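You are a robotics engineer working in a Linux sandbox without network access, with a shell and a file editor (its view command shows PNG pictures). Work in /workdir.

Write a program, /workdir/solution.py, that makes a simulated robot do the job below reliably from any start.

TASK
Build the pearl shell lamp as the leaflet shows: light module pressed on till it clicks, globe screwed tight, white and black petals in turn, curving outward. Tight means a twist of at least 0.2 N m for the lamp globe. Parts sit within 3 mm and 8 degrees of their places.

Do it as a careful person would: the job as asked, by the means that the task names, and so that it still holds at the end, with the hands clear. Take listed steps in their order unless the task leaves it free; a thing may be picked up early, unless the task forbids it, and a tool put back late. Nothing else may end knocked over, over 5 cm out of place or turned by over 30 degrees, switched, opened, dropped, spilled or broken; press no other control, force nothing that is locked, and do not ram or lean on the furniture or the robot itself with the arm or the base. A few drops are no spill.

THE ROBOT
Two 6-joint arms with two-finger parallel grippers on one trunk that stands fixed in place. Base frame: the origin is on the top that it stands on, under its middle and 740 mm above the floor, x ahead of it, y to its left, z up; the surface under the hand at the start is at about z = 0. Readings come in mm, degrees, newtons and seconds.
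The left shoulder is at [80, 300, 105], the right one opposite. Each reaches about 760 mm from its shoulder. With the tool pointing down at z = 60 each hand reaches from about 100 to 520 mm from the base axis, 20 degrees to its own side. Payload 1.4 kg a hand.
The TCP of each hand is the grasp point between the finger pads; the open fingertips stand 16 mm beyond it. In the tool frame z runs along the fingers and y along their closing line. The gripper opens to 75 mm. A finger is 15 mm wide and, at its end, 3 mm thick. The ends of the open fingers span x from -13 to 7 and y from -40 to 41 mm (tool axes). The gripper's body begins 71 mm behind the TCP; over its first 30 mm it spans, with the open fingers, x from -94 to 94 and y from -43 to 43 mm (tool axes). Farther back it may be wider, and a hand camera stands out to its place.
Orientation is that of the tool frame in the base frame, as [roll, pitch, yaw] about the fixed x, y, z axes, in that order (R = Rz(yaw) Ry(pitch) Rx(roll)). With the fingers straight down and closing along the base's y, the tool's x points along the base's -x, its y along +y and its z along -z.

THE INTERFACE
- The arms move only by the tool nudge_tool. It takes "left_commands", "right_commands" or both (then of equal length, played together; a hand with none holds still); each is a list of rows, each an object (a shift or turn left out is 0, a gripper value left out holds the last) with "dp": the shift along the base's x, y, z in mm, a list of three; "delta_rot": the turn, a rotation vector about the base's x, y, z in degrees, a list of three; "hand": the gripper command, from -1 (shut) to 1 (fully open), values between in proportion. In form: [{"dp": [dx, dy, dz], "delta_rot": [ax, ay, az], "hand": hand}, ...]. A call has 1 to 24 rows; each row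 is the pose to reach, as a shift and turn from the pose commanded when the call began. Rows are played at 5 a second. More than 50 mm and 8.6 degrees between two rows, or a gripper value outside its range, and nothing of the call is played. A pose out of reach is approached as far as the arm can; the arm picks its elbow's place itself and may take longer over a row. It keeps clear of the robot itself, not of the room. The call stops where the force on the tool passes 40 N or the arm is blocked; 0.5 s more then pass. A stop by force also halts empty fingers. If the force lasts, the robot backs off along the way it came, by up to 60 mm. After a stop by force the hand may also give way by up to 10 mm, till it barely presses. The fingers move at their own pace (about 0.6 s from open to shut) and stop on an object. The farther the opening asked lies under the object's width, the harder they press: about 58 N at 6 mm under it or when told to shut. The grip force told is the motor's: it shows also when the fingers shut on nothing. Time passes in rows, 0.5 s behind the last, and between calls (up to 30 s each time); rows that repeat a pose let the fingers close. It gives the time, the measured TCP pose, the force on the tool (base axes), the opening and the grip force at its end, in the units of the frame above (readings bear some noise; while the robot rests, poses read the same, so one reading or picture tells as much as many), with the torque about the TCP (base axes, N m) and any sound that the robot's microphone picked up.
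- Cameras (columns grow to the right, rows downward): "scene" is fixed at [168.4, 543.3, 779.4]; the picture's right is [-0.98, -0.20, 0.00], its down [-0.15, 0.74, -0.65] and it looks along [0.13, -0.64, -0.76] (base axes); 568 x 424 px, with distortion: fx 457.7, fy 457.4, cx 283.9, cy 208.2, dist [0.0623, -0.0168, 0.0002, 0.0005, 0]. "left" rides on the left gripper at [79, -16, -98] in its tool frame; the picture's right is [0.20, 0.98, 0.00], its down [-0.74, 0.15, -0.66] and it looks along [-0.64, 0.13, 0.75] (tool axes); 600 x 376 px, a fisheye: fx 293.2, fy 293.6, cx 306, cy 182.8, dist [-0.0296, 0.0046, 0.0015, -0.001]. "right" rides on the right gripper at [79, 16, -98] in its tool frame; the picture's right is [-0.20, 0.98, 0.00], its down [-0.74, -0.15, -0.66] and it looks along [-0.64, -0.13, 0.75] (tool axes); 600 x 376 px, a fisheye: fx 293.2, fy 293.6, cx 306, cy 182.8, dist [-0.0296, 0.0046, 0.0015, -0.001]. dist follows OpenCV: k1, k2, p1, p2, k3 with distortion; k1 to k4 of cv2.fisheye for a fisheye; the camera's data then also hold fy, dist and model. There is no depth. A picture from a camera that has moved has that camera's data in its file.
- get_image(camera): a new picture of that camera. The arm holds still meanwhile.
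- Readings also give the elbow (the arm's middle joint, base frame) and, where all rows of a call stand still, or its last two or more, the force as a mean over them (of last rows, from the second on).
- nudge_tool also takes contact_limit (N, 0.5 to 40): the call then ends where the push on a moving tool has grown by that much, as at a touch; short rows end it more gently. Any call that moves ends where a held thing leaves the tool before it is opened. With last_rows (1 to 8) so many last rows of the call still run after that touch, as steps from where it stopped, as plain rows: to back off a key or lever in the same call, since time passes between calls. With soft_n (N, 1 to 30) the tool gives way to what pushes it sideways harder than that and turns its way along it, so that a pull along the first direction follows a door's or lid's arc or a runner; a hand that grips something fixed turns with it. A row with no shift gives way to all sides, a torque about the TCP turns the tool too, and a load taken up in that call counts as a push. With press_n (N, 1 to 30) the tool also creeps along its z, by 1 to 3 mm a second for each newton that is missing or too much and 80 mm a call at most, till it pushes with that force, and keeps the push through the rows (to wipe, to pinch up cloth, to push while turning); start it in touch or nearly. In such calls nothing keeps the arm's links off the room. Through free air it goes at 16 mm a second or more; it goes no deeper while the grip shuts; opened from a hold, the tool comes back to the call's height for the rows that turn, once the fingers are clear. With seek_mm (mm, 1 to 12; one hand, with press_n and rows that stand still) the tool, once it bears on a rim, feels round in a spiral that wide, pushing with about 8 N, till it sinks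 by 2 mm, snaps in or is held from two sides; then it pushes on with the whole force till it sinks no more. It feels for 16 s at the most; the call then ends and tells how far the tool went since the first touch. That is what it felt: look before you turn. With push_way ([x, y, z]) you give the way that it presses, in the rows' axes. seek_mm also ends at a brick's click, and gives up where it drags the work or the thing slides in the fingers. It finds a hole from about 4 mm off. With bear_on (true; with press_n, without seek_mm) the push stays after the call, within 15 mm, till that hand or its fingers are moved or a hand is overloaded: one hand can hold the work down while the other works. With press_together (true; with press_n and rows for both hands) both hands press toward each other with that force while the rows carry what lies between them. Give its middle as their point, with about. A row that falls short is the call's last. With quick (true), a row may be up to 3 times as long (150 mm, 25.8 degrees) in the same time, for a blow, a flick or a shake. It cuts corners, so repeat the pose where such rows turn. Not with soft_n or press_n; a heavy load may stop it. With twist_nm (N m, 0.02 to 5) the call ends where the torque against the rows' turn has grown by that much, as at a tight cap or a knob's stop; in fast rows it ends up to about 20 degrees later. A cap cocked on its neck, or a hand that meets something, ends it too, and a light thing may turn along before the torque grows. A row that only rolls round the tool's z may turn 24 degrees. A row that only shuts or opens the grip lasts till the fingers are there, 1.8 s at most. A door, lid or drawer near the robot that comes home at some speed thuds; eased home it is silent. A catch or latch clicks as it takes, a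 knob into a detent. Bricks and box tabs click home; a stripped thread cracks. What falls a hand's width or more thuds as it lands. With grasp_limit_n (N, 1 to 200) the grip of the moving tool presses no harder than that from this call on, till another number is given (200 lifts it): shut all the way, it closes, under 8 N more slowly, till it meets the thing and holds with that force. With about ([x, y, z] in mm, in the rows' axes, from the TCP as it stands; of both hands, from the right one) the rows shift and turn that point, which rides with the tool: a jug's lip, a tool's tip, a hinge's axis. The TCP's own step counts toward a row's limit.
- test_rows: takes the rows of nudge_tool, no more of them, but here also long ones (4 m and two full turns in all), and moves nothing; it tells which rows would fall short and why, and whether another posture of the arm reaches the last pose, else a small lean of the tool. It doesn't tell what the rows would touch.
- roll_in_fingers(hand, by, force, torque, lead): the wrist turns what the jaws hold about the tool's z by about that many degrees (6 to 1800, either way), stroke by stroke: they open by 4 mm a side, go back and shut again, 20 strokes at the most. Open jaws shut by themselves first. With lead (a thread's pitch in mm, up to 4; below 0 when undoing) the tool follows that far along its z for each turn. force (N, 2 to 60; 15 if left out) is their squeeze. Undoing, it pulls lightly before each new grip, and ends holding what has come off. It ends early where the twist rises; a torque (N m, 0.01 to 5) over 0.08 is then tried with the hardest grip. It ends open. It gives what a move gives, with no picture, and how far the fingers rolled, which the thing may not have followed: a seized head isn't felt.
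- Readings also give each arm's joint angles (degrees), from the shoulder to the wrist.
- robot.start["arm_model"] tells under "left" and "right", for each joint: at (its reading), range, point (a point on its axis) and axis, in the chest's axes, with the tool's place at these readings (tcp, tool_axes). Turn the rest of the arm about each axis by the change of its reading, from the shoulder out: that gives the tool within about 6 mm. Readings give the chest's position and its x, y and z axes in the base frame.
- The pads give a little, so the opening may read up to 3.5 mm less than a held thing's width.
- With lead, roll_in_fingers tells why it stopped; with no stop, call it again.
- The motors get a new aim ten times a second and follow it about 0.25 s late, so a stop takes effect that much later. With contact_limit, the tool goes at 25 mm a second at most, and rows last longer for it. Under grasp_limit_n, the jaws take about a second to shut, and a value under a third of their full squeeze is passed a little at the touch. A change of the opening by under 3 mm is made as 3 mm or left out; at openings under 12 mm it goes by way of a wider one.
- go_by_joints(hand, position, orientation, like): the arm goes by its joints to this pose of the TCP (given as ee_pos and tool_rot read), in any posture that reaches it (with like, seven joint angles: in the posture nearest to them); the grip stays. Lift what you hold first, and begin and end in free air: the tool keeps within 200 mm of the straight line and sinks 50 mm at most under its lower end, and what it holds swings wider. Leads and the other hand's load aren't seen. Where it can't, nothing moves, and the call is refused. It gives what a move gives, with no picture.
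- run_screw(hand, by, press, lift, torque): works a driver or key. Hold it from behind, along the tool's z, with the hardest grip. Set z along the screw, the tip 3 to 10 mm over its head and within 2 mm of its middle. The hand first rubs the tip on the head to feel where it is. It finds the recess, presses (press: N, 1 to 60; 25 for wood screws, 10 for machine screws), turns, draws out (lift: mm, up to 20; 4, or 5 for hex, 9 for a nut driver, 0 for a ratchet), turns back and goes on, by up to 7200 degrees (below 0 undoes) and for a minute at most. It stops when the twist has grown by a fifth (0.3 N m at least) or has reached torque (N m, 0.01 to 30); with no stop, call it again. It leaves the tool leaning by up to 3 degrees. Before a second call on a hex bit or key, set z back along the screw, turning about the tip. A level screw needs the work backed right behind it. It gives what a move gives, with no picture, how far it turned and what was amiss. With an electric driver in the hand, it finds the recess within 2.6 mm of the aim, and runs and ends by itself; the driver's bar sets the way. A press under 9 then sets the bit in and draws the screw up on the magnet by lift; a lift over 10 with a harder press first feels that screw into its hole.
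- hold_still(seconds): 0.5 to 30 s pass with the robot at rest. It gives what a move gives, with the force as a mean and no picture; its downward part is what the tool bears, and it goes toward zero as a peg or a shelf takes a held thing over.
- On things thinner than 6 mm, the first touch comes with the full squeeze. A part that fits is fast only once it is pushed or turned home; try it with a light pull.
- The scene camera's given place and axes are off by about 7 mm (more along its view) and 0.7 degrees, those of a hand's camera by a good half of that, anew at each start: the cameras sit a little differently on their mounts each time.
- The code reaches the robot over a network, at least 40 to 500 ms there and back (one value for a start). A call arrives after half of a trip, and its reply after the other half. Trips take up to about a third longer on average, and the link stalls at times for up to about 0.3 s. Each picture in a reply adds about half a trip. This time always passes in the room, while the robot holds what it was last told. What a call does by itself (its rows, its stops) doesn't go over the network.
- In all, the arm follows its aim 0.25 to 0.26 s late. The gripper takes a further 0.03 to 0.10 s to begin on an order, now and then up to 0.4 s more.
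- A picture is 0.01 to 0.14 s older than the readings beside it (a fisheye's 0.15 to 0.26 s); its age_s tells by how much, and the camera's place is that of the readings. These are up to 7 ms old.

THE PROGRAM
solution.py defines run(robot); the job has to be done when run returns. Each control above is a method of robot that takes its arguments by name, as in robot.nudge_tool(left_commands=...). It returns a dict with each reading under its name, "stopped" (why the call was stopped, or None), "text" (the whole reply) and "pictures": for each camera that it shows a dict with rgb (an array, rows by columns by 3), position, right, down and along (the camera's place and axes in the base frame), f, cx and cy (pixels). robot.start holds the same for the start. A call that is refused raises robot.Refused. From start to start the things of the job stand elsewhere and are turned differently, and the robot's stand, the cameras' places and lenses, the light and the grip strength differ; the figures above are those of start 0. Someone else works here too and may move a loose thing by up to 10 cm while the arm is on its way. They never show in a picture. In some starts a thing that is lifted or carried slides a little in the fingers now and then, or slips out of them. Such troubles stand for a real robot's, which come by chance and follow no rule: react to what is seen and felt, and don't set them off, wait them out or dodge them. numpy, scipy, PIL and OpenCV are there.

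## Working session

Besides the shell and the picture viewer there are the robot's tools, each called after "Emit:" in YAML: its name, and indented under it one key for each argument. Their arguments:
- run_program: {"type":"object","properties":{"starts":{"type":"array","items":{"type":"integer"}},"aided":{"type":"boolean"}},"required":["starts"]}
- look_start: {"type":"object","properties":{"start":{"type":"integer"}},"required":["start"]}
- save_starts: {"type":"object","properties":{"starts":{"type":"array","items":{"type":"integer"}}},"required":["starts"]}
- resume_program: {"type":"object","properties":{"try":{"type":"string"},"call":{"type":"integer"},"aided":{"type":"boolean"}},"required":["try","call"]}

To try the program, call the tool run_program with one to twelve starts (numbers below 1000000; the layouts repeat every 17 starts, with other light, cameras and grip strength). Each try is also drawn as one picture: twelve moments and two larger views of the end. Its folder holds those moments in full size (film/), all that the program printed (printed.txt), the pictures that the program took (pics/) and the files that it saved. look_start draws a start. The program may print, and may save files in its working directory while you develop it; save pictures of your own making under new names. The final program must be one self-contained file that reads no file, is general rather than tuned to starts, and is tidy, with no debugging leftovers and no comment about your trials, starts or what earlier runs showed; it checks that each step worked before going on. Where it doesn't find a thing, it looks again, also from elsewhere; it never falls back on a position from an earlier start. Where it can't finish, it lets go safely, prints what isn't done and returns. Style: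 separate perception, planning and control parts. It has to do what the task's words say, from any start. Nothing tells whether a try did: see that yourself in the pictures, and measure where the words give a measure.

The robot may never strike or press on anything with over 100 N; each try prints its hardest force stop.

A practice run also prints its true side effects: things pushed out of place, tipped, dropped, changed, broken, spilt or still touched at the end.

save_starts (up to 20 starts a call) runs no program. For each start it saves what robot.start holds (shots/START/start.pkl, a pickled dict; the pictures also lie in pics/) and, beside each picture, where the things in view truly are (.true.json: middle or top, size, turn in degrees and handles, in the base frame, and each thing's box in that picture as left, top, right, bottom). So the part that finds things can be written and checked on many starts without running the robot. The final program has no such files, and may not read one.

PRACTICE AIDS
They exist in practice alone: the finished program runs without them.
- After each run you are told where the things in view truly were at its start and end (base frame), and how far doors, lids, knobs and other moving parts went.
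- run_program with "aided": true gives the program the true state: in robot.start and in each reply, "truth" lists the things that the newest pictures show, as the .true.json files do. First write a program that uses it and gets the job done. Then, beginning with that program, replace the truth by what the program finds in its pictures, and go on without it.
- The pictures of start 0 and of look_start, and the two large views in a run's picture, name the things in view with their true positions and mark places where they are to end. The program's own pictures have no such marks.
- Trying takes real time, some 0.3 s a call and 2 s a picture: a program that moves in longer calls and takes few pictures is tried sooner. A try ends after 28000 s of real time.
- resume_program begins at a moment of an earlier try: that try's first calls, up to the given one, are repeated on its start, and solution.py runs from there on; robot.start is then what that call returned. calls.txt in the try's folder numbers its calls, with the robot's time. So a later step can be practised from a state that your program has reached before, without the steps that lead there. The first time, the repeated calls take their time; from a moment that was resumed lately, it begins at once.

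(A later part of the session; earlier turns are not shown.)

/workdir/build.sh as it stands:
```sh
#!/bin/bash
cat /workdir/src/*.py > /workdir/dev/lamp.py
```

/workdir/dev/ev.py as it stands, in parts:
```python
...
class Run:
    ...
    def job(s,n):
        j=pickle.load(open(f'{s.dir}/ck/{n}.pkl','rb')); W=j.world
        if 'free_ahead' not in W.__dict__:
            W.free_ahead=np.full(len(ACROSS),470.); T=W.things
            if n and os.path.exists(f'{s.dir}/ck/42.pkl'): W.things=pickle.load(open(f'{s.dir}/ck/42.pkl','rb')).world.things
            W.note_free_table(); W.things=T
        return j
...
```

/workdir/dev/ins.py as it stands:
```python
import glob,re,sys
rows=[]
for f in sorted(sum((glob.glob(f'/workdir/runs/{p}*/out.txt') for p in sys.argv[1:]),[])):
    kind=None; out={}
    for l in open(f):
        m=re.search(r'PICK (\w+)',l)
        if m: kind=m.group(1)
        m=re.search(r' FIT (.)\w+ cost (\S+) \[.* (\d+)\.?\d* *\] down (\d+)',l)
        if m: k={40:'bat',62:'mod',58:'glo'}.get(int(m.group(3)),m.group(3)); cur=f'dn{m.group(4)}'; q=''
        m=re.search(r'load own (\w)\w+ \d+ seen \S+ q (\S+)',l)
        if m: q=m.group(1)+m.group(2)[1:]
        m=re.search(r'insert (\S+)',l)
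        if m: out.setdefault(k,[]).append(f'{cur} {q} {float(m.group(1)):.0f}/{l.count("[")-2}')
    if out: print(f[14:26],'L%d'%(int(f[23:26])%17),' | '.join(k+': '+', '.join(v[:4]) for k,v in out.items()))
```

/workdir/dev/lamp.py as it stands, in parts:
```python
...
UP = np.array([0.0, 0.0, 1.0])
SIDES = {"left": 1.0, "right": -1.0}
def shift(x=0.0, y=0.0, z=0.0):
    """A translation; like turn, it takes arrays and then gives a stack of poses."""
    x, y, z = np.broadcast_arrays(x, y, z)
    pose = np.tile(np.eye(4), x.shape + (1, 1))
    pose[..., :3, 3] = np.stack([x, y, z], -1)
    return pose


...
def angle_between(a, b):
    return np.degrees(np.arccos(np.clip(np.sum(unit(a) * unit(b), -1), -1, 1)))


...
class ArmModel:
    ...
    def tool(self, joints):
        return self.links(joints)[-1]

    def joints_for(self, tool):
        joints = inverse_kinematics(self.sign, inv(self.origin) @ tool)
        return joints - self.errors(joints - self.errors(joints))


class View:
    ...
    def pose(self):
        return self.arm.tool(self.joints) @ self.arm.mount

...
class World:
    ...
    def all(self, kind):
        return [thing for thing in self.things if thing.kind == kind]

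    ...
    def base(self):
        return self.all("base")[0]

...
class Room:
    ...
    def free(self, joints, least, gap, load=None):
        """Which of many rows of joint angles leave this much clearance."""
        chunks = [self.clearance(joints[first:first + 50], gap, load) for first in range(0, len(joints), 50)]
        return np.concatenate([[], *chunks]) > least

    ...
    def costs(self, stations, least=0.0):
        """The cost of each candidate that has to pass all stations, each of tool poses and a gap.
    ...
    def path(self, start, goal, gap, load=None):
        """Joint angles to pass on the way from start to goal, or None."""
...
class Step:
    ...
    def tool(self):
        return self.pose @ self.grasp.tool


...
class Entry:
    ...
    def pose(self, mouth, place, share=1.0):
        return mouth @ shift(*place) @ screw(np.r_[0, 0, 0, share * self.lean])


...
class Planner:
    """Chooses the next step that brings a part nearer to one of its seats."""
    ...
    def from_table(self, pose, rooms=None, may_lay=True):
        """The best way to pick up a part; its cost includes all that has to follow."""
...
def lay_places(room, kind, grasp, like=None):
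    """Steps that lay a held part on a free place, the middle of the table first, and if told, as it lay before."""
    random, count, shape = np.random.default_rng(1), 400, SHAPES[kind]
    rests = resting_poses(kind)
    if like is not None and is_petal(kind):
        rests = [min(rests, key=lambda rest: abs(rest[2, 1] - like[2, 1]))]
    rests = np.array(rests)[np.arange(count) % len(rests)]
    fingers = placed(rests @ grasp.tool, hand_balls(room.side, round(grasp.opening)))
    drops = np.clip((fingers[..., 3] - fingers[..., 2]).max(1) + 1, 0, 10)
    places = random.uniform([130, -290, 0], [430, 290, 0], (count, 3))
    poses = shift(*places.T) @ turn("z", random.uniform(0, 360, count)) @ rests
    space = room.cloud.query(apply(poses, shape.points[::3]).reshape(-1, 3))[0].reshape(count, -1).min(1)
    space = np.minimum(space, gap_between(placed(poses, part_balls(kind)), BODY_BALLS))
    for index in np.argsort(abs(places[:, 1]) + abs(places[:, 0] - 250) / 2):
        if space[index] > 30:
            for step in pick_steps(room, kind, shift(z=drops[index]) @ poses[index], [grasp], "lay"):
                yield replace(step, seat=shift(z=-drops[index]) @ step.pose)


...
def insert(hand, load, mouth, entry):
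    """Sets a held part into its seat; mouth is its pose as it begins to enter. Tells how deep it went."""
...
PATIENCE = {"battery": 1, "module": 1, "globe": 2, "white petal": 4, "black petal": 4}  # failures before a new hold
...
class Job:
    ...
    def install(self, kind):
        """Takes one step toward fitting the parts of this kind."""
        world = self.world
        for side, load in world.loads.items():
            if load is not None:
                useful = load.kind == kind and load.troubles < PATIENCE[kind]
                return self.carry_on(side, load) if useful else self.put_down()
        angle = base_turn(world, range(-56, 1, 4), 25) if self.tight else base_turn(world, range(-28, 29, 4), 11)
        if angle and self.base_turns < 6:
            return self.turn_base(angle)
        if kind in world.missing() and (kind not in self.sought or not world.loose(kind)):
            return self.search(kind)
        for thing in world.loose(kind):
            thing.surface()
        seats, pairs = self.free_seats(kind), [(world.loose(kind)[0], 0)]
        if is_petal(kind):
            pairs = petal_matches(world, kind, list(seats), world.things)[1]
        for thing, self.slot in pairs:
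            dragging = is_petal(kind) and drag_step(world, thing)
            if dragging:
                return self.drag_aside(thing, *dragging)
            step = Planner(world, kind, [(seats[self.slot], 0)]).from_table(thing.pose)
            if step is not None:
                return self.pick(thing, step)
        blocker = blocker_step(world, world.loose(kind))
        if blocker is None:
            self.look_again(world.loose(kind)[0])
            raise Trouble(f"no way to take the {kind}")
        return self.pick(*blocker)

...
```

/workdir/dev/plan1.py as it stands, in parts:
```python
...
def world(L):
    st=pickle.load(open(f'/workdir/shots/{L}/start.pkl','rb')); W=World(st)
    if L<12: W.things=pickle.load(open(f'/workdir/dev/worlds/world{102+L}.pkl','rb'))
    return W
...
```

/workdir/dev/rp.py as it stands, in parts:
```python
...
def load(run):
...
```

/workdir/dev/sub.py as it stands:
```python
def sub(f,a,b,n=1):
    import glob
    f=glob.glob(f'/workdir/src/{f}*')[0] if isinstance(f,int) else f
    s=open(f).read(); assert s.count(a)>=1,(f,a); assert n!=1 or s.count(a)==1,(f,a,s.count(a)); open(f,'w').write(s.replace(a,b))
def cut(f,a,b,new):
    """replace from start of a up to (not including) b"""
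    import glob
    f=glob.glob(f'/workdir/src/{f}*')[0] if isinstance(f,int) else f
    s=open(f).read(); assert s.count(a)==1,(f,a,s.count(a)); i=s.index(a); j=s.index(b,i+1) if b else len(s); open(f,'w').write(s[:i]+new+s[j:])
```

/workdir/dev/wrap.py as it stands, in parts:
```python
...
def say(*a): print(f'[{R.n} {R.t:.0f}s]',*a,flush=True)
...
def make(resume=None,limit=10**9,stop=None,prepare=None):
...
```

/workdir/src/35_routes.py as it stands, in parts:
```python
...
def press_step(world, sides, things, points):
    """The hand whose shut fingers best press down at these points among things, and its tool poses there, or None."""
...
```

```bash
cd /workdir; cat > /tmp/e3.py <<'EOF'
import sys; sys.path.insert(0,'/workdir/dev')
from sub import *
sub(50,"useful = load.kind == kind and load.troubles < PATIENCE[kind]","useful = load.kind == kind and load.troubles % (PATIENCE[kind] + 1) < PATIENCE[kind]")
sub(35,'''    """Steps that lay a held part on a free place, the middle of the table first, and if told, as it lay before."""''','''    """Steps that lay a held part on a free place: right way up or as it lay before, and in the middle, if it can be."""''')
sub(35,'''    rests = np.array(rests)[np.arange(count) % len(rests)]
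''','''    choices = np.arange(count) % len(rests)
    rests = np.array(rests)[choices]
''')
sub(35,"np.argsort(abs(places[:, 1]) + abs(places[:, 0] - 250) / 2)","np.lexsort((abs(places[:, 1]) + abs(places[:, 0] - 250) / 2, choices))")
EOF
python3 /tmp/e3.py; ./build.sh; cat > dev/t8.py <<'EOF'
from ev import *
from plan1 import carry
R=Run('060_start326'); W=R.job(71).world; t=W.all('module')[0]; seats=[(W.base.pose@shift(z=62),0)]
s=Planner(W,'module',seats).from_table(t.pose); print(s.cost,angle_between(s.tool[:3,2],-UP),s.grasp.tool,W.arms[s.side].joints_for(s.tool))
EOF
dev/py t8.py; dev/py plan6.py tumble 0 3 7 2>&1 | cut -c1-150; awk 'length>120' dev/lamp.py
```

```text
5.535351994476387 29.99960927469754 [[ 0.9  0.   0.5 -3.1]
 [ 0.  -1.  -0.   0. ]
 [ 0.5  0.  -0.9 22.4]
 [ 0.   0.   0.   1. ]] [  7.6  53.2  60.1  57.9  61.1 103.4]
0 1 batte [pick l 9.9,pass r 7.0,fit r 1.3] 0.8s
0 1 batte [pick l 7.6,fit l 4.2] 0.5s
0 1 batte [pick r 7.0,fit r 3.7] 0.5s
0 2 batte [pick l 9.8,pass r 7.6,fit r 1.5] 1.2s
0 1 modul [pick r 11.0,pass l 8.1,fit l 2.4] 1.1s
0 1 modul [pick r 11.6,pass l 8.1,fit l 2.4] 1.2s
0 1 modul [pick r 11.1,pass l 8.1,fit l 2.4] 1.3s
0 2 modul [pick r 10.0,pass l 8.6,fit l 2.0] 1.3s
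0 0 globe [pick r 4.2,fit r 1.7] 0.6s
3 1 batte [pick l 10.3,pass r 7.3,fit r 1.5] 0.8s
3 1 batte [pick l 10.3,pass r 7.4,fit r 1.5] 0.8s
3 1 batte [pick l 10.3,pass r 7.4,fit r 1.5] 0.8s
3 2 batte [pick l 9.4,pass r 8.2,fit r 11.0] 1.1s
3 1 modul [None] 0.3s
3 1 modul [None] 0.3s
3 1 modul [None] 0.3s
3 2 modul [None] 0.3s
3 0 globe [pick r 3.4,fit r 1.6] 0.6s
7 1 batte [None] 0.2s
7 1 batte [None] 0.2s
7 1 batte [None] 0.2s
7 2 batte [None] 0.2s
7 1 modul [pick l 9.2,pass r 6.4,fit r 1.2] 1.1s
7 1 modul [pick l 6.6,fit l 3.5] 0.7s
7 1 modul [pick l 9.0,pass r 6.1,fit r 1.2] 1.1s
7 2 modul [pick r 9.4,pass l 7.1,fit l 1.5] 2.2s
7 0 globe [pick l 4.4,fit l 2.0] 0.5s
    steps = (press_step(world, SIDES, others, [belly, belly + free[k]]) for k in np.argsort(costs) if costs[k] < now - 2)
```

```bash
cd /workdir; cat > /tmp/e3.py <<'EOF'
import sys; sys.path.insert(0,'/workdir/dev')
from sub import *
sub(35,'''    steps = (press_step(world, SIDES, others, [belly, belly + free[k]]) for k in np.argsort(costs) if costs[k] < now - 2)
    return next(filter(None, steps), None)''','''    better = [free[k] for k in np.argsort(costs) if costs[k] < now - 2]
    return next(filter(None, (press_step(world, SIDES, others, [belly, belly + move]) for move in better)), None)''')
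EOF
python3 /tmp/e3.py; ./build.sh; cat >> dev/wrap.py <<'EOF'
def balks(job,counts):
    """the first inserts of these kinds count as failed"""
    f=lamp.insert
    def g(hand,load,*a):
        if counts.get(load.kind,0)>0: counts[load.kind]-=1; say('BALK'); return 0.
        return f(hand,load,*a)
    lamp.insert=g
EOF
cat > solution.py <<'EOF'
import sys,os; sys.path.insert(0,'/workdir/dev'); import wrap
n=int(os.getcwd().split('start')[-1])
run=wrap.make(stop=lambda j:j.clicked,limit=250) if n in(326,343) else wrap.make(stop=lambda j:len(j.world.fitted)>2,limit=420,prepare=lambda j:wrap.balks(j,dict(battery=1,module=1,globe=2)))
EOF
```

```text
(no output)
```

Emit:
run_program:
  starts: [326,343,360,314,317,319]
  aided: true

```text
start 326: the program ran to its end; ended at 186 s after 115 calls; force stops 0; side effects: none; picture: runs/061_start326/film.png
truly, at the start (base frame, mm): lamp base middle [376.0, -18.0, 31.0], turned 4.0 degrees; lamp battery middle [275.0, 309.0, 20.0], turned -56.0 degrees; white shell petal middle [173.0, 113.0, 10.0], turned 23.0 degrees; white shell petal middle [325.0, 158.0, 10.0], turned 136.0 degrees; white shell petal middle [448.0, 161.0, 10.0], turned -171.0 degrees; black shell petal middle [547.0, -194.0, 10.0], turned -87.0 degrees; black shell petal middle [208.0, -101.0, 10.0], turned -85.0 degrees; black shell petal middle [93.0, -99.0, 10.0], turned 96.0 degrees; light module middle [565.0, -113.0, 12.0], turned -103.0 degrees; lamp globe middle [241.0, -251.0, 29.0], turned -159.0 degrees; leaflet middle [634.0, 198.0, 133.0], turned -83.0 degrees; polished half shell middle [670.0, -350.0, 6.0], turned -90.0 degrees; polished half shell middle [610.0, -500.0, 6.0], turned -20.0 degrees
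truly, at the end (base frame, mm): lamp base middle [376.0, -18.0, 31.0], turned 4.0 degrees; lamp battery middle [376.0, -18.0, 60.0], turned -73.0 degrees; white shell petal middle [173.0, 113.0, 10.0], turned 23.0 degrees; white shell petal middle [325.0, 158.0, 10.0], turned 136.0 degrees; white shell petal middle [448.0, 161.0, 10.0], turned -171.0 degrees; black shell petal middle [547.0, -194.0, 10.0], turned -87.0 degrees; black shell petal middle [208.0, -101.0, 10.0], turned -85.0 degrees; black shell petal middle [93.0, -99.0, 10.0], turned 96.0 degrees; light module middle [376.0, -18.0, 74.0], turned -81.0 degrees; lamp globe middle [241.0, -251.0, 29.0], turned -159.0 degrees; leaflet middle [634.0, 198.0, 133.0], turned -83.0 degrees
0 troubles; [115 186s] stopped by harness | [115 186s] END cpu 20

start 343: the program ran to its end; ended at 200 s after 110 calls; force stops 0; side effects: none; picture: runs/061_start343/film.png
truly, at the start (base frame, mm): lamp base middle [376.0, -18.0, 31.0], turned 4.0 degrees; lamp battery middle [275.0, 309.0, 20.0], turned -56.0 degrees; white shell petal middle [173.0, 113.0, 10.0], turned 23.0 degrees; white shell petal middle [325.0, 158.0, 10.0], turned 136.0 degrees; white shell petal middle [448.0, 161.0, 10.0], turned -171.0 degrees; black shell petal middle [547.0, -194.0, 10.0], turned -87.0 degrees; black shell petal middle [208.0, -101.0, 10.0], turned -85.0 degrees; black shell petal middle [93.0, -99.0, 10.0], turned 96.0 degrees; light module middle [565.0, -113.0, 12.0], turned -103.0 degrees; lamp globe middle [241.0, -251.0, 29.0], turned -159.0 degrees; leaflet middle [634.0, 198.0, 133.0], turned -83.0 degrees; polished half shell middle [670.0, -350.0, 6.0], turned -90.0 degrees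; polished half shell middle [610.0, -500.0, 6.0], turned -20.0 degrees
truly, at the end (base frame, mm): lamp base middle [376.0, -18.0, 31.0], turned 4.0 degrees; white shell petal middle [173.0, 113.0, 10.0], turned 23.0 degrees; white shell petal middle [325.0, 158.0, 10.0], turned 136.0 degrees; white shell petal middle [448.0, 161.0, 10.0], turned -171.0 degrees; black shell petal middle [547.0, -194.0, 10.0], turned -87.0 degrees; black shell petal middle [208.0, -101.0, 10.0], turned -85.0 degrees; black shell petal middle [93.0, -99.0, 10.0], turned 96.0 degrees; light module middle [376.0, -18.0, 74.0], turned -83.0 degrees; lamp globe middle [241.0, -251.0, 29.0], turned -159.0 degrees; leaflet middle [634.0, 198.0, 133.0], turned -83.0 degrees
0 troubles; [110 200s] stopped by harness | [110 200s] END cpu 23

start 360: the program ran to its end; ended at 448 s after 241 calls; force stops 0; side effects: none; picture: runs/061_start360/film.png
truly, at the start (base frame, mm): lamp base middle [376.0, -18.0, 31.0], turned 4.0 degrees; lamp battery middle [275.0, 309.0, 20.0], turned -56.0 degrees; white shell petal middle [173.0, 113.0, 10.0], turned 23.0 degrees; white shell petal middle [325.0, 158.0, 10.0], turned 136.0 degrees; white shell petal middle [448.0, 161.0, 10.0], turned -171.0 degrees; black shell petal middle [547.0, -194.0, 10.0], turned -87.0 degrees; black shell petal middle [208.0, -101.0, 10.0], turned -85.0 degrees; black shell petal middle [93.0, -99.0, 10.0], turned 96.0 degrees; light module middle [565.0, -113.0, 12.0], turned -103.0 degrees; lamp globe middle [241.0, -251.0, 29.0], turned -159.0 degrees; leaflet middle [634.0, 198.0, 133.0], turned -83.0 degrees; polished half shell middle [670.0, -350.0, 6.0], turned -90.0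 degrees
truly, at the end (base frame, mm): lamp base middle [376.0, -18.0, 31.0], turned 4.0 degrees; white shell petal middle [173.0, 113.0, 10.0], turned 23.0 degrees; white shell petal middle [325.0, 158.0, 10.0], turned 136.0 degrees; white shell petal middle [448.0, 161.0, 10.0], turned -171.0 degrees; black shell petal middle [547.0, -194.0, 10.0], turned -87.0 degrees; black shell petal middle [208.0, -101.0, 10.0], turned -85.0 degrees; black shell petal middle [93.0, -99.0, 10.0], turned 96.0 degrees; lamp globe middle [376.0, -18.0, 92.0], turned -147.0 degrees; leaflet middle [634.0, 198.0, 133.0], turned -83.0 degrees
4 troubles; [241 448s] stopped by harness | [241 448s] END cpu 32

start 314: the program ran to its end; ended at 520 s after 267 calls; force stops 0; side effects: none; picture: runs/061_start314/film.png
truly, at the start (base frame, mm): lamp base middle [390.0, 248.0, 31.0], turned 105.0 degrees; lamp battery middle [147.0, 341.0, 20.0], turned 97.0 degrees; white shell petal middle [182.0, 490.0, 10.0], turned -16.0 degrees; white shell petal middle [352.0, 467.0, 16.0], turned -73.0 degrees; white shell petal middle [326.0, 391.0, 10.0], turned -93.0 degrees; black shell petal middle [480.0, -91.0, 10.0], turned -46.0 degrees; black shell petal middle [453.0, 40.0, 10.0], turned 47.0 degrees; black shell petal middle [255.0, -27.0, 10.0], turned -33.0 degrees; light module middle [77.0, 84.0, 12.0], turned 75.0 degrees; lamp globe middle [191.0, 158.0, 29.0], turned -133.0 degrees; leaflet middle [616.0, 333.0, 133.0], turned -89.0 degrees; polished half shell middle [610.0, -300.0, 6.0], turned -20.0 degrees; polished half shell middle [670.0, -150.0, 6.0], turned -90.0 degrees
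truly, at the end (base frame, mm): lamp base middle [390.0, 248.0, 31.0], turned 105.0 degrees; white shell petal middle [182.0, 490.0, 10.0], turned -16.0 degrees; white shell petal middle [352.0, 467.0, 16.0], turned -73.0 degrees; white shell petal middle [326.0, 391.0, 10.0], turned -93.0 degrees; black shell petal middle [453.0, 40.0, 10.0], turned 47.0 degrees; black shell petal middle [255.0, -27.0, 10.0], turned -33.0 degrees; lamp globe middle [390.0, 248.0, 92.0], turned 95.0 degrees; leaflet middle [616.0, 333.0, 133.0], turned -89.0 degrees
4 troubles; [267 519s] stopped by harness | [267 519s] END cpu 34

start 317: the program ran to its end; ended at 447 s after 248 calls; force stops 0; side effects: none; picture: runs/061_start317/film.png
truly, at the start (base frame, mm): lamp base middle [190.0, 104.0, 31.0], turned 73.0 degrees; lamp battery middle [287.0, 531.0, 20.0], turned -104.0 degrees; white shell petal middle [247.0, 336.0, 10.0], turned 151.0 degrees; white shell petal middle [144.0, 367.0, 10.0], turned 174.0 degrees; white shell petal middle [386.0, 194.0, 10.0], turned 12.0 degrees; black shell petal middle [223.0, -112.0, 10.0], turned -176.0 degrees; black shell petal middle [428.0, -178.0, 10.0], turned -13.0 degrees; black shell petal middle [312.0, -147.0, 10.0], turned 43.0 degrees; light module middle [427.0, 304.0, 12.0], turned 167.0 degrees; lamp globe middle [491.0, 52.0, 29.0], turned -3.0 degrees; leaflet middle [610.0, 394.0, 133.0], turned -102.0 degrees; polished half shell middle [610.0, -300.0, 6.0], turned -20.0 degrees; polished half shell middle [670.0, -150.0, 6.0], turned -90.0 degrees
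truly, at the end (base frame, mm): lamp base middle [190.0, 104.0, 31.0], turned 73.0 degrees; white shell petal middle [247.0, 336.0, 10.0], turned 151.0 degrees; white shell petal middle [144.0, 367.0, 10.0], turned 174.0 degrees; white shell petal middle [386.0, 194.0, 10.0], turned 12.0 degrees; black shell petal middle [223.0, -112.0, 10.0], turned -176.0 degrees; black shell petal middle [428.0, -178.0, 10.0], turned -13.0 degrees; black shell petal middle [312.0, -147.0, 10.0], turned 43.0 degrees; lamp globe middle [190.0, 104.0, 92.0], turned -5.0 degrees
4 troubles; [248 447s] stopped by harness | [248 447s] END cpu 33

start 319: the program ran to its end; ended at 386 s after 241 calls; force stops 0; side effects: none; picture: runs/061_start319/film.png
truly, at the start (base frame, mm): lamp base middle [305.0, 54.0, 31.0], turned 174.0 degrees; lamp battery middle [284.0, 215.0, 20.0], turned 153.0 degrees; white shell petal middle [224.0, 383.0, 10.0], turned -22.0 degrees; white shell petal middle [424.0, 452.0, 10.0], turned -48.0 degrees; white shell petal middle [402.0, 309.0, 10.0], turned 171.0 degrees; black shell petal middle [461.0, -212.0, 10.0], turned 29.0 degrees; black shell petal middle [319.0, -314.0, 10.0], turned -163.0 degrees; black shell petal middle [317.0, -126.0, 10.0], turned -12.0 degrees; light module middle [199.0, -139.0, 12.0], turned 4.0 degrees; lamp globe middle [127.0, 92.0, 29.0], turned 127.0 degrees; leaflet middle [632.0, 174.0, 133.0], turned -86.0 degrees; polished half shell middle [670.0, -350.0, 6.0], turned -90.0 degrees; polished half shell middle [610.0, -500.0, 6.0], turned -20.0 degrees
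truly, at the end (base frame, mm): lamp base middle [305.0, 54.0, 31.0], turned 174.0 degrees; white shell petal middle [224.0, 383.0, 10.0], turned -22.0 degrees; white shell petal middle [424.0, 452.0, 10.0], turned -48.0 degrees; black shell petal middle [461.0, -212.0, 10.0], turned 29.0 degrees; black shell petal middle [319.0, -314.0, 10.0], turned -163.0 degrees; black shell petal middle [317.0, -126.0, 10.0], turned -12.0 degrees; lamp globe middle [305.0, 54.0, 92.0], turned 149.0 degrees; leaflet middle [632.0, 174.0, 133.0], turned -86.0 degrees
4 troubles; [241 385s] stopped by harness | [241 385s] END cpu 32
```

```bash
cd /workdir; python3 dev/ins.py 061; grep -h "load own" runs/061*/out.txt | sed -E 's/ sd \[[^]]*\]//; s/truth \[[^]]*\] //' | tail -22 | cut -c1-140; grep -h " insert" runs/061*/out.txt | cut -c1-250 | head -16
```

```text
061_start314 L8 bat: dn1 T.00 22/13 | mod: dn0 T.00 17/10 | glo: dn16 T.86 26/11
061_start317 L11 bat: dn1 T.78 24/9 | mod: dn0 T.00 17/12 | glo: dn1 T.91 28/17
061_start319 L13 bat: dn1 T.90 23/9 | mod: dn1 T.00 17/10 | glo: dn1 T.91 26/14
061_start326 L3 39: dn31 T.98 22/13 | mod: dn30 T.00 16/11
061_start343 L3 bat: dn30 T.99 22/10 | mod: dn30 T.00 17/10
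061_start360 L3 bat: dn31 T.99 21/12 | mod: dn15 T.80 17/10 | glo: dn16 T.89 31/10
[52 95s]   load own True 1 seen 0.67 q 0.93 step [-0.2 -0.1 0.8 -0. -0.2 0. ] tilt 0 err [ 3.1 -2.3 0.7] dtilt 0.6
[56 101s]   load own True 1 seen 0.66 q 0.99 step [0.4 0. 0.4 0.1 0.1 0. ] tilt 11 err [ 0.5 -2. -2.5] dtilt 1.0
[81 148s]   load own True 1 seen 0.59 q 1.00 step [-0.5 -0. 2.1 0.1 0.4 0. ] tilt 0 err [ 1.6 1. -1.8] dtilt 0.7
[85 153s]   load own True 1 seen 0.59 q 1.00 step [-0.2 -0. 0.4 0. 0.4 0. ] tilt 10 err [2. 0.1 1.3] dtilt -0.6
[52 102s]   load own True 1 seen 0.65 q 0.96 step [ 1.4 -0.1 0.1 -0.1 -1.1 0. ] tilt 0 err [ 3.8 -2.8 0.2] dtilt 0.6
[56 109s]   load own True 1 seen 0.65 q 0.98 step [ 0.5 0. -0.4 0.1 0.1 0. ] tilt 11 err [ 1.1 -2.8 -2.2] dtilt 1.0
[62 117s]   load own True 1 seen 0.64 q 0.88 step [-0.1 -0. -0.3 0. 0. 0. ] tilt 0 err [ 3.1 -0.9 1.9] dtilt 0.6
[78 151s]   load own True 1 seen 0.66 q 0.91 step [-0.5 0.2 1.9 0.2 -1.4 -0. ] tilt 1 err [3. 0.7 1.2] dtilt -0.7
[82 157s]   load own True 1 seen 0.65 q 0.99 step [ 0.2 -0. 0.2 -0. -0.2 -0. ] tilt 12 err [ 2.8 0.9 -2.6] dtilt 0.5
[109 208s]   load own True 1 seen 0.59 q 1.00 step [ 0.4 -0.1 0.2 0.1 -0. 0. ] tilt 0 err [ 0.3 1.8 -1.6] dtilt 0.2
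[113 214s]   load own True 1 seen 0.59 q 1.00 step [ 0.1 -0. -0. 0. -0.1 0. ] tilt 9 err [-0.1 1.3 1. ] dtilt 0.4
[120 228s]   load own True 1 seen 0.59 q 1.00 step [ 0.5 -0. -0. 0. -0.3 0. ] tilt 2 err [-0.5 -0.8 4.8] dtilt -1.9
[134 256s]   load own False 8 seen 0.59 q 0.40 step [ 0. 0. 0. -0. -0. 0.] tilt 0 err [ 0.9 -0.2 2.5] dtilt 0.7
[138 262s]   load own True 1 seen 0.59 q 0.80 step [-0.3 -0. -0.1 0. 0.5 0. ] tilt 10 err [ 1.1 -0.7 -0.6] dtilt 0.4
[171 321s]   load own True 1 seen 1.00 q 1.00 step [ 0.9 -0. -0.4 -0.1 -0.6 0. ] tilt 90 err [-0.2 -0.4 1. ] dtilt -0.4
[175 328s]   load own True 1 seen 1.00 q 0.72 step [-0. -0.1 -0.3 -0.1 0.1 0. ] tilt 51 err [ 0.7 0.4 -0.3] dtilt -1.0
[189 351s]   load own True 8 seen 0.92 q 0.74 step [-0.1 0.9 -0.7 0.4 0.2 0. ] tilt 51 err [ 0.5 -0.3 -0.3] dtilt -0.8
[193 362s]   load own True 1 seen 0.95 q 0.88 step [-0.1 0.2 -0.2 0.5 0.2 -0. ] tilt 6 err [-0.7 -2.3 -1.6] dtilt -0.2
[200 373s]   load own True 1 seen 0.92 q 0.81 step [-0. 0.3 0.3 0.2 -0. -0. ] tilt 5 err [-0.6 -1. -0.4] dtilt 0.9
[206 382s]   load own True 1 seen 0.94 q 0.86 step [-0.2 0.4 0.3 0.1 0.3 0. ] tilt 0 err [-0.9 -0.3 1.7] dtilt 0.3
[222 415s]   load own True 1 seen 0.92 q 0.92 step [ 0.4 0. 0.9 0. -1.9 -0. ] tilt 0 err [2. 0.2 0.5] dtilt 2.0
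[226 420s]   load own True 1 seen 0.93 q 0.89 step [ 0.3 0.1 0.6 0.1 -0.2 -0. ] tilt 8 err [ 3.4 -0.3 -2. ] dtilt -2.0
[115 226s]   insert 22. [-1.9 0.3 7.2] [-3.6 0.3 0.5] [-3.6 0.5 -0.3] [-2.2 0.5 -1.7] [-1.4 0.6 -2.8] [ 0.2 0.2 -3.2] [ 0.5 0.1 -3.2] [ 1.2 -0.1 -3.9] [-0.4 -0.8 -7.2] [ -1.7 -0.2 -11.4] [ -1.5 0.1 -15.6] [ -1.8 0.1 -20.9] [ -1.9 0.2 -22. ] [0.1, -0.
[170 338s]   insert 17.3 [-2.3 0.9 8.3] [-3. -0.3 6.1] [-3.3 -0.3 -0.7] [-2.1 0.3 -1.6] [-0.7 0.1 -3.3] [-0.6 -0.1 -6.4] [ -1.1 1.1 -11.8] [ -0.6 0.6 -15.9] [ 0.3 0.3 -16.6] [ 0.2 0.3 -17.3] [1.8, -1.8, 14.4]
[263 513s]   insert 26.3 [3.3 0.2 9. ] [2.1 0.6 5.7] [ 2. 0.1 -1.4] [ 3. -0.1 -4.6] [ 2.6 -1.1 -7.9] [ 3. -1.4 -13.4] [ 2.8 -1.2 -19.2] [ 1.8 -1.6 -24.1] [ 0.4 -2.4 -25.9] [ 0.1 -2.9 -26.1] [ -0.1 -3.2 -26.3] [-0.8, -0.9, 17.8]
[90 163s]   insert 23.7 [-1.7 -0.3 5.9] [-2.1 -1. 0.3] [-2.1 -1.1 -1. ] [-1.7 -0.8 -2.5] [-1.6 -0.2 -4.9] [-1.1 -0.3 -7.6] [ -1.2 -0.6 -11.7] [ -1.4 -0.9 -17.6] [ -2.3 -0.3 -23.7] [-1.1, -0.2, 1.3]
[149 269s]   insert 16.8 [-3. 0.7 7.4] [-2.3 0.9 0.7] [-1.7 0.8 -0.3] [ 0.3 0.8 -0.4] [ 0.9 1.3 -2.1] [ 3. 0.8 -4.4] [ 2.7 0.7 -5.9] [ 1.4 0.5 -9.2] [ 0.2 0.3 -15.1] [ 1.3 0.2 -16.5] [ 1.5 0.4 -16.7] [ 1.1 0.4 -16.8] [0.9, 3.3, 15.3]
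[244 442s]   insert 27.9 [-4. -0.2 6. ] [-3. -0.6 6.2] [-4.1 0.6 0.1] [-4.2 0.7 -0.6] [-3.1 0.4 -0.7] [-2.2 0.3 -0.5] [-1.6 0.5 -0.6] [ 5.1 -0. 0.4] [ 5.4 0.4 -1.5] [ 6.6 0.3 -2.1] [ 8.6 0.3 -3. ] [ 7. -1. -5.8] [ 6. -0.3 -9.2] [ 5.5 -0. -14. ] [ 5.1
[90 146s]   insert 22.6 [-2.5 -0.1 6.7] [-1.2 0.7 0.6] [-0.9 1.3 -1.8] [ 0.2 1. -3.9] [ 0.1 0.5 -6.5] [ -0.8 0.8 -10.1] [ -0.3 0.5 -14.8] [ -0.8 0.9 -19.2] [ -0.2 0.7 -22.6] [-3.1, 3.0, -0.1]
[143 230s]   insert 17.2 [-3.1 0.8 7.6] [-2.8 0.6 0. ] [-1.8 0. -1.4] [ 0.5 0.1 -3.1] [ 2.1 0.2 -5.5] [ 1.4 -0.7 -9.5] [ 2.5 -0.1 -15. ] [ 2.7 -0.3 -16.9] [ 2.4 -0.1 -16.9] [ 2.4 -0.3 -17.2] [-3.8, 4.0, 6.7]
[237 380s]   insert 25.5 [-2.9 -1.3 6.7] [-2.3 -0.7 6.2] [-3. 0. 0.2] [-3.9 -0.1 -1.1] [-2.7 0.3 -1.4] [-2.1 0.6 -1.5] [ 1.6 0.9 -4.2] [ 3.8 0.1 -6.2] [ 2.1 1.1 -10.3] [ 1.4 0.4 -15.2] [ 1. 0.2 -19. ] [ 2.1 0.6 -20. ] [ 1.2 0.7 -24.7] [ 1.4 1.2 -25.5
[70 115s]   insert 21.8 [4.7 0.3 4.2] [ 2.9 -0.5 7.2] [2.3 0. 2.7] [ 2.5 -0.5 1.5] [ 1.4 -1.3 -0.1] [ 0.2 -1.7 -1.7] [-0.6 -1.7 -3.7] [-1.7 -1.5 -5.2] [-1.6 -1.5 -8.6] [ -1.1 -1.3 -13.1] [ -1.2 -1.3 -17.2] [ -1.5 -1.8 -19.7] [ -1. -2.3 -21.8] [1.0, -
[101 166s]   insert 16.1 [-2.7 1. 6.1] [-2.1 -0. 2. ] [-2.3 -0.7 0.5] [-1.2 -1.1 -1.5] [-0.3 -0.9 -3.7] [ 0.7 -0.6 -6.2] [-0.1 -0.1 -9.7] [ -0.3 -0.2 -13.9] [ 0.2 -0.7 -15.4] [ 0.3 -0.8 -15.6] [ -0.1 -0.8 -16.1] [2.3, -1.0, 8.2]
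[66 120s]   insert 22.2 [3.6 0.2 7.6] [2.4 0.2 0.4] [ 3.1 0.2 -1.6] [ 3.4 -1. -2.5] [ 2.6 -0.6 -2.5] [-1.5 -0.4 -4.8] [-1.5 0.8 -5.8] [ -1.5 0.3 -10.5] [ -1.4 -0.1 -17.1] [ -1.5 0.5 -22.2] [0.1, -0.2, 4.0]
[95 171s]   insert 16.9 [-3. -0. 6.6] [-3.2 -0.1 0.3] [-2.7 -0.3 -0.6] [-0.6 -0. -1.2] [ 0.9 0.5 -3.2] [ 1.5 0.2 -5.8] [ 0.6 1.2 -11. ] [ 1.6 0.3 -15.2] [ 1.6 0.1 -16.2] [ 1.7 0.4 -16.9] [5.7, -3.5, 9.6]
[94 180s]   insert 21.3 [ 2.6 -0.5 7.9] [ 2.6 -0.4 -0.1] [ 3.1 0. -1.7] [ 2.9 0.4 -2.2] [-1.4 0.7 -2.9] [-1. 0.8 -6. ] [-1.5 -0.3 -9.6] [ -1.6 -0.5 -14.5] [ -1.6 -0.7 -19. ] [ -1.5 -0.6 -21. ] [ -1.5 -0.5 -21. ] [ -1.3 -0.7 -21.3] [-0.4, -0.6, 10.1]
[148 282s]   insert 16.7 [2.1 0.7 6.8] [1.9 1.1 0.7] [ 2.6 0.8 -1.2] [ 1.7 0.4 -4.2] [ 0.4 0.7 -6. ] [ 0.9 0.5 -10. ] [ 1.4 0.7 -15.1] [ 1. 0.2 -16.2] [ 1. -0.4 -16.5] [ 1. -0.4 -16.7] [-2.2, -3.0, 6.8]
[237 442s]   insert 30.6 [ 3.8 -0.5 7. ] [3. 0.6 6.6] [ 2.9 0.6 -0.1] [ 4.1 0.2 -2.5] [ 3.6 -0.5 -3.4] [-0.4 -0.8 -6.2] [ 0.7 -0.2 -11.2] [ 1.5 -0.3 -17.3] [ 2.2 0.3 -24.4] [ 2.1 -0.7 -30.6] [4.9, 3.5, 0.5]
```

```bash
cd /workdir; cp dev/lamp.py versions/062.py; cat > solution.py <<'EOF'
import sys,os; sys.path.insert(0,'/workdir/dev'); import wrap
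run=wrap.make(limit=1500)
EOF
```

```text
(no output)
```

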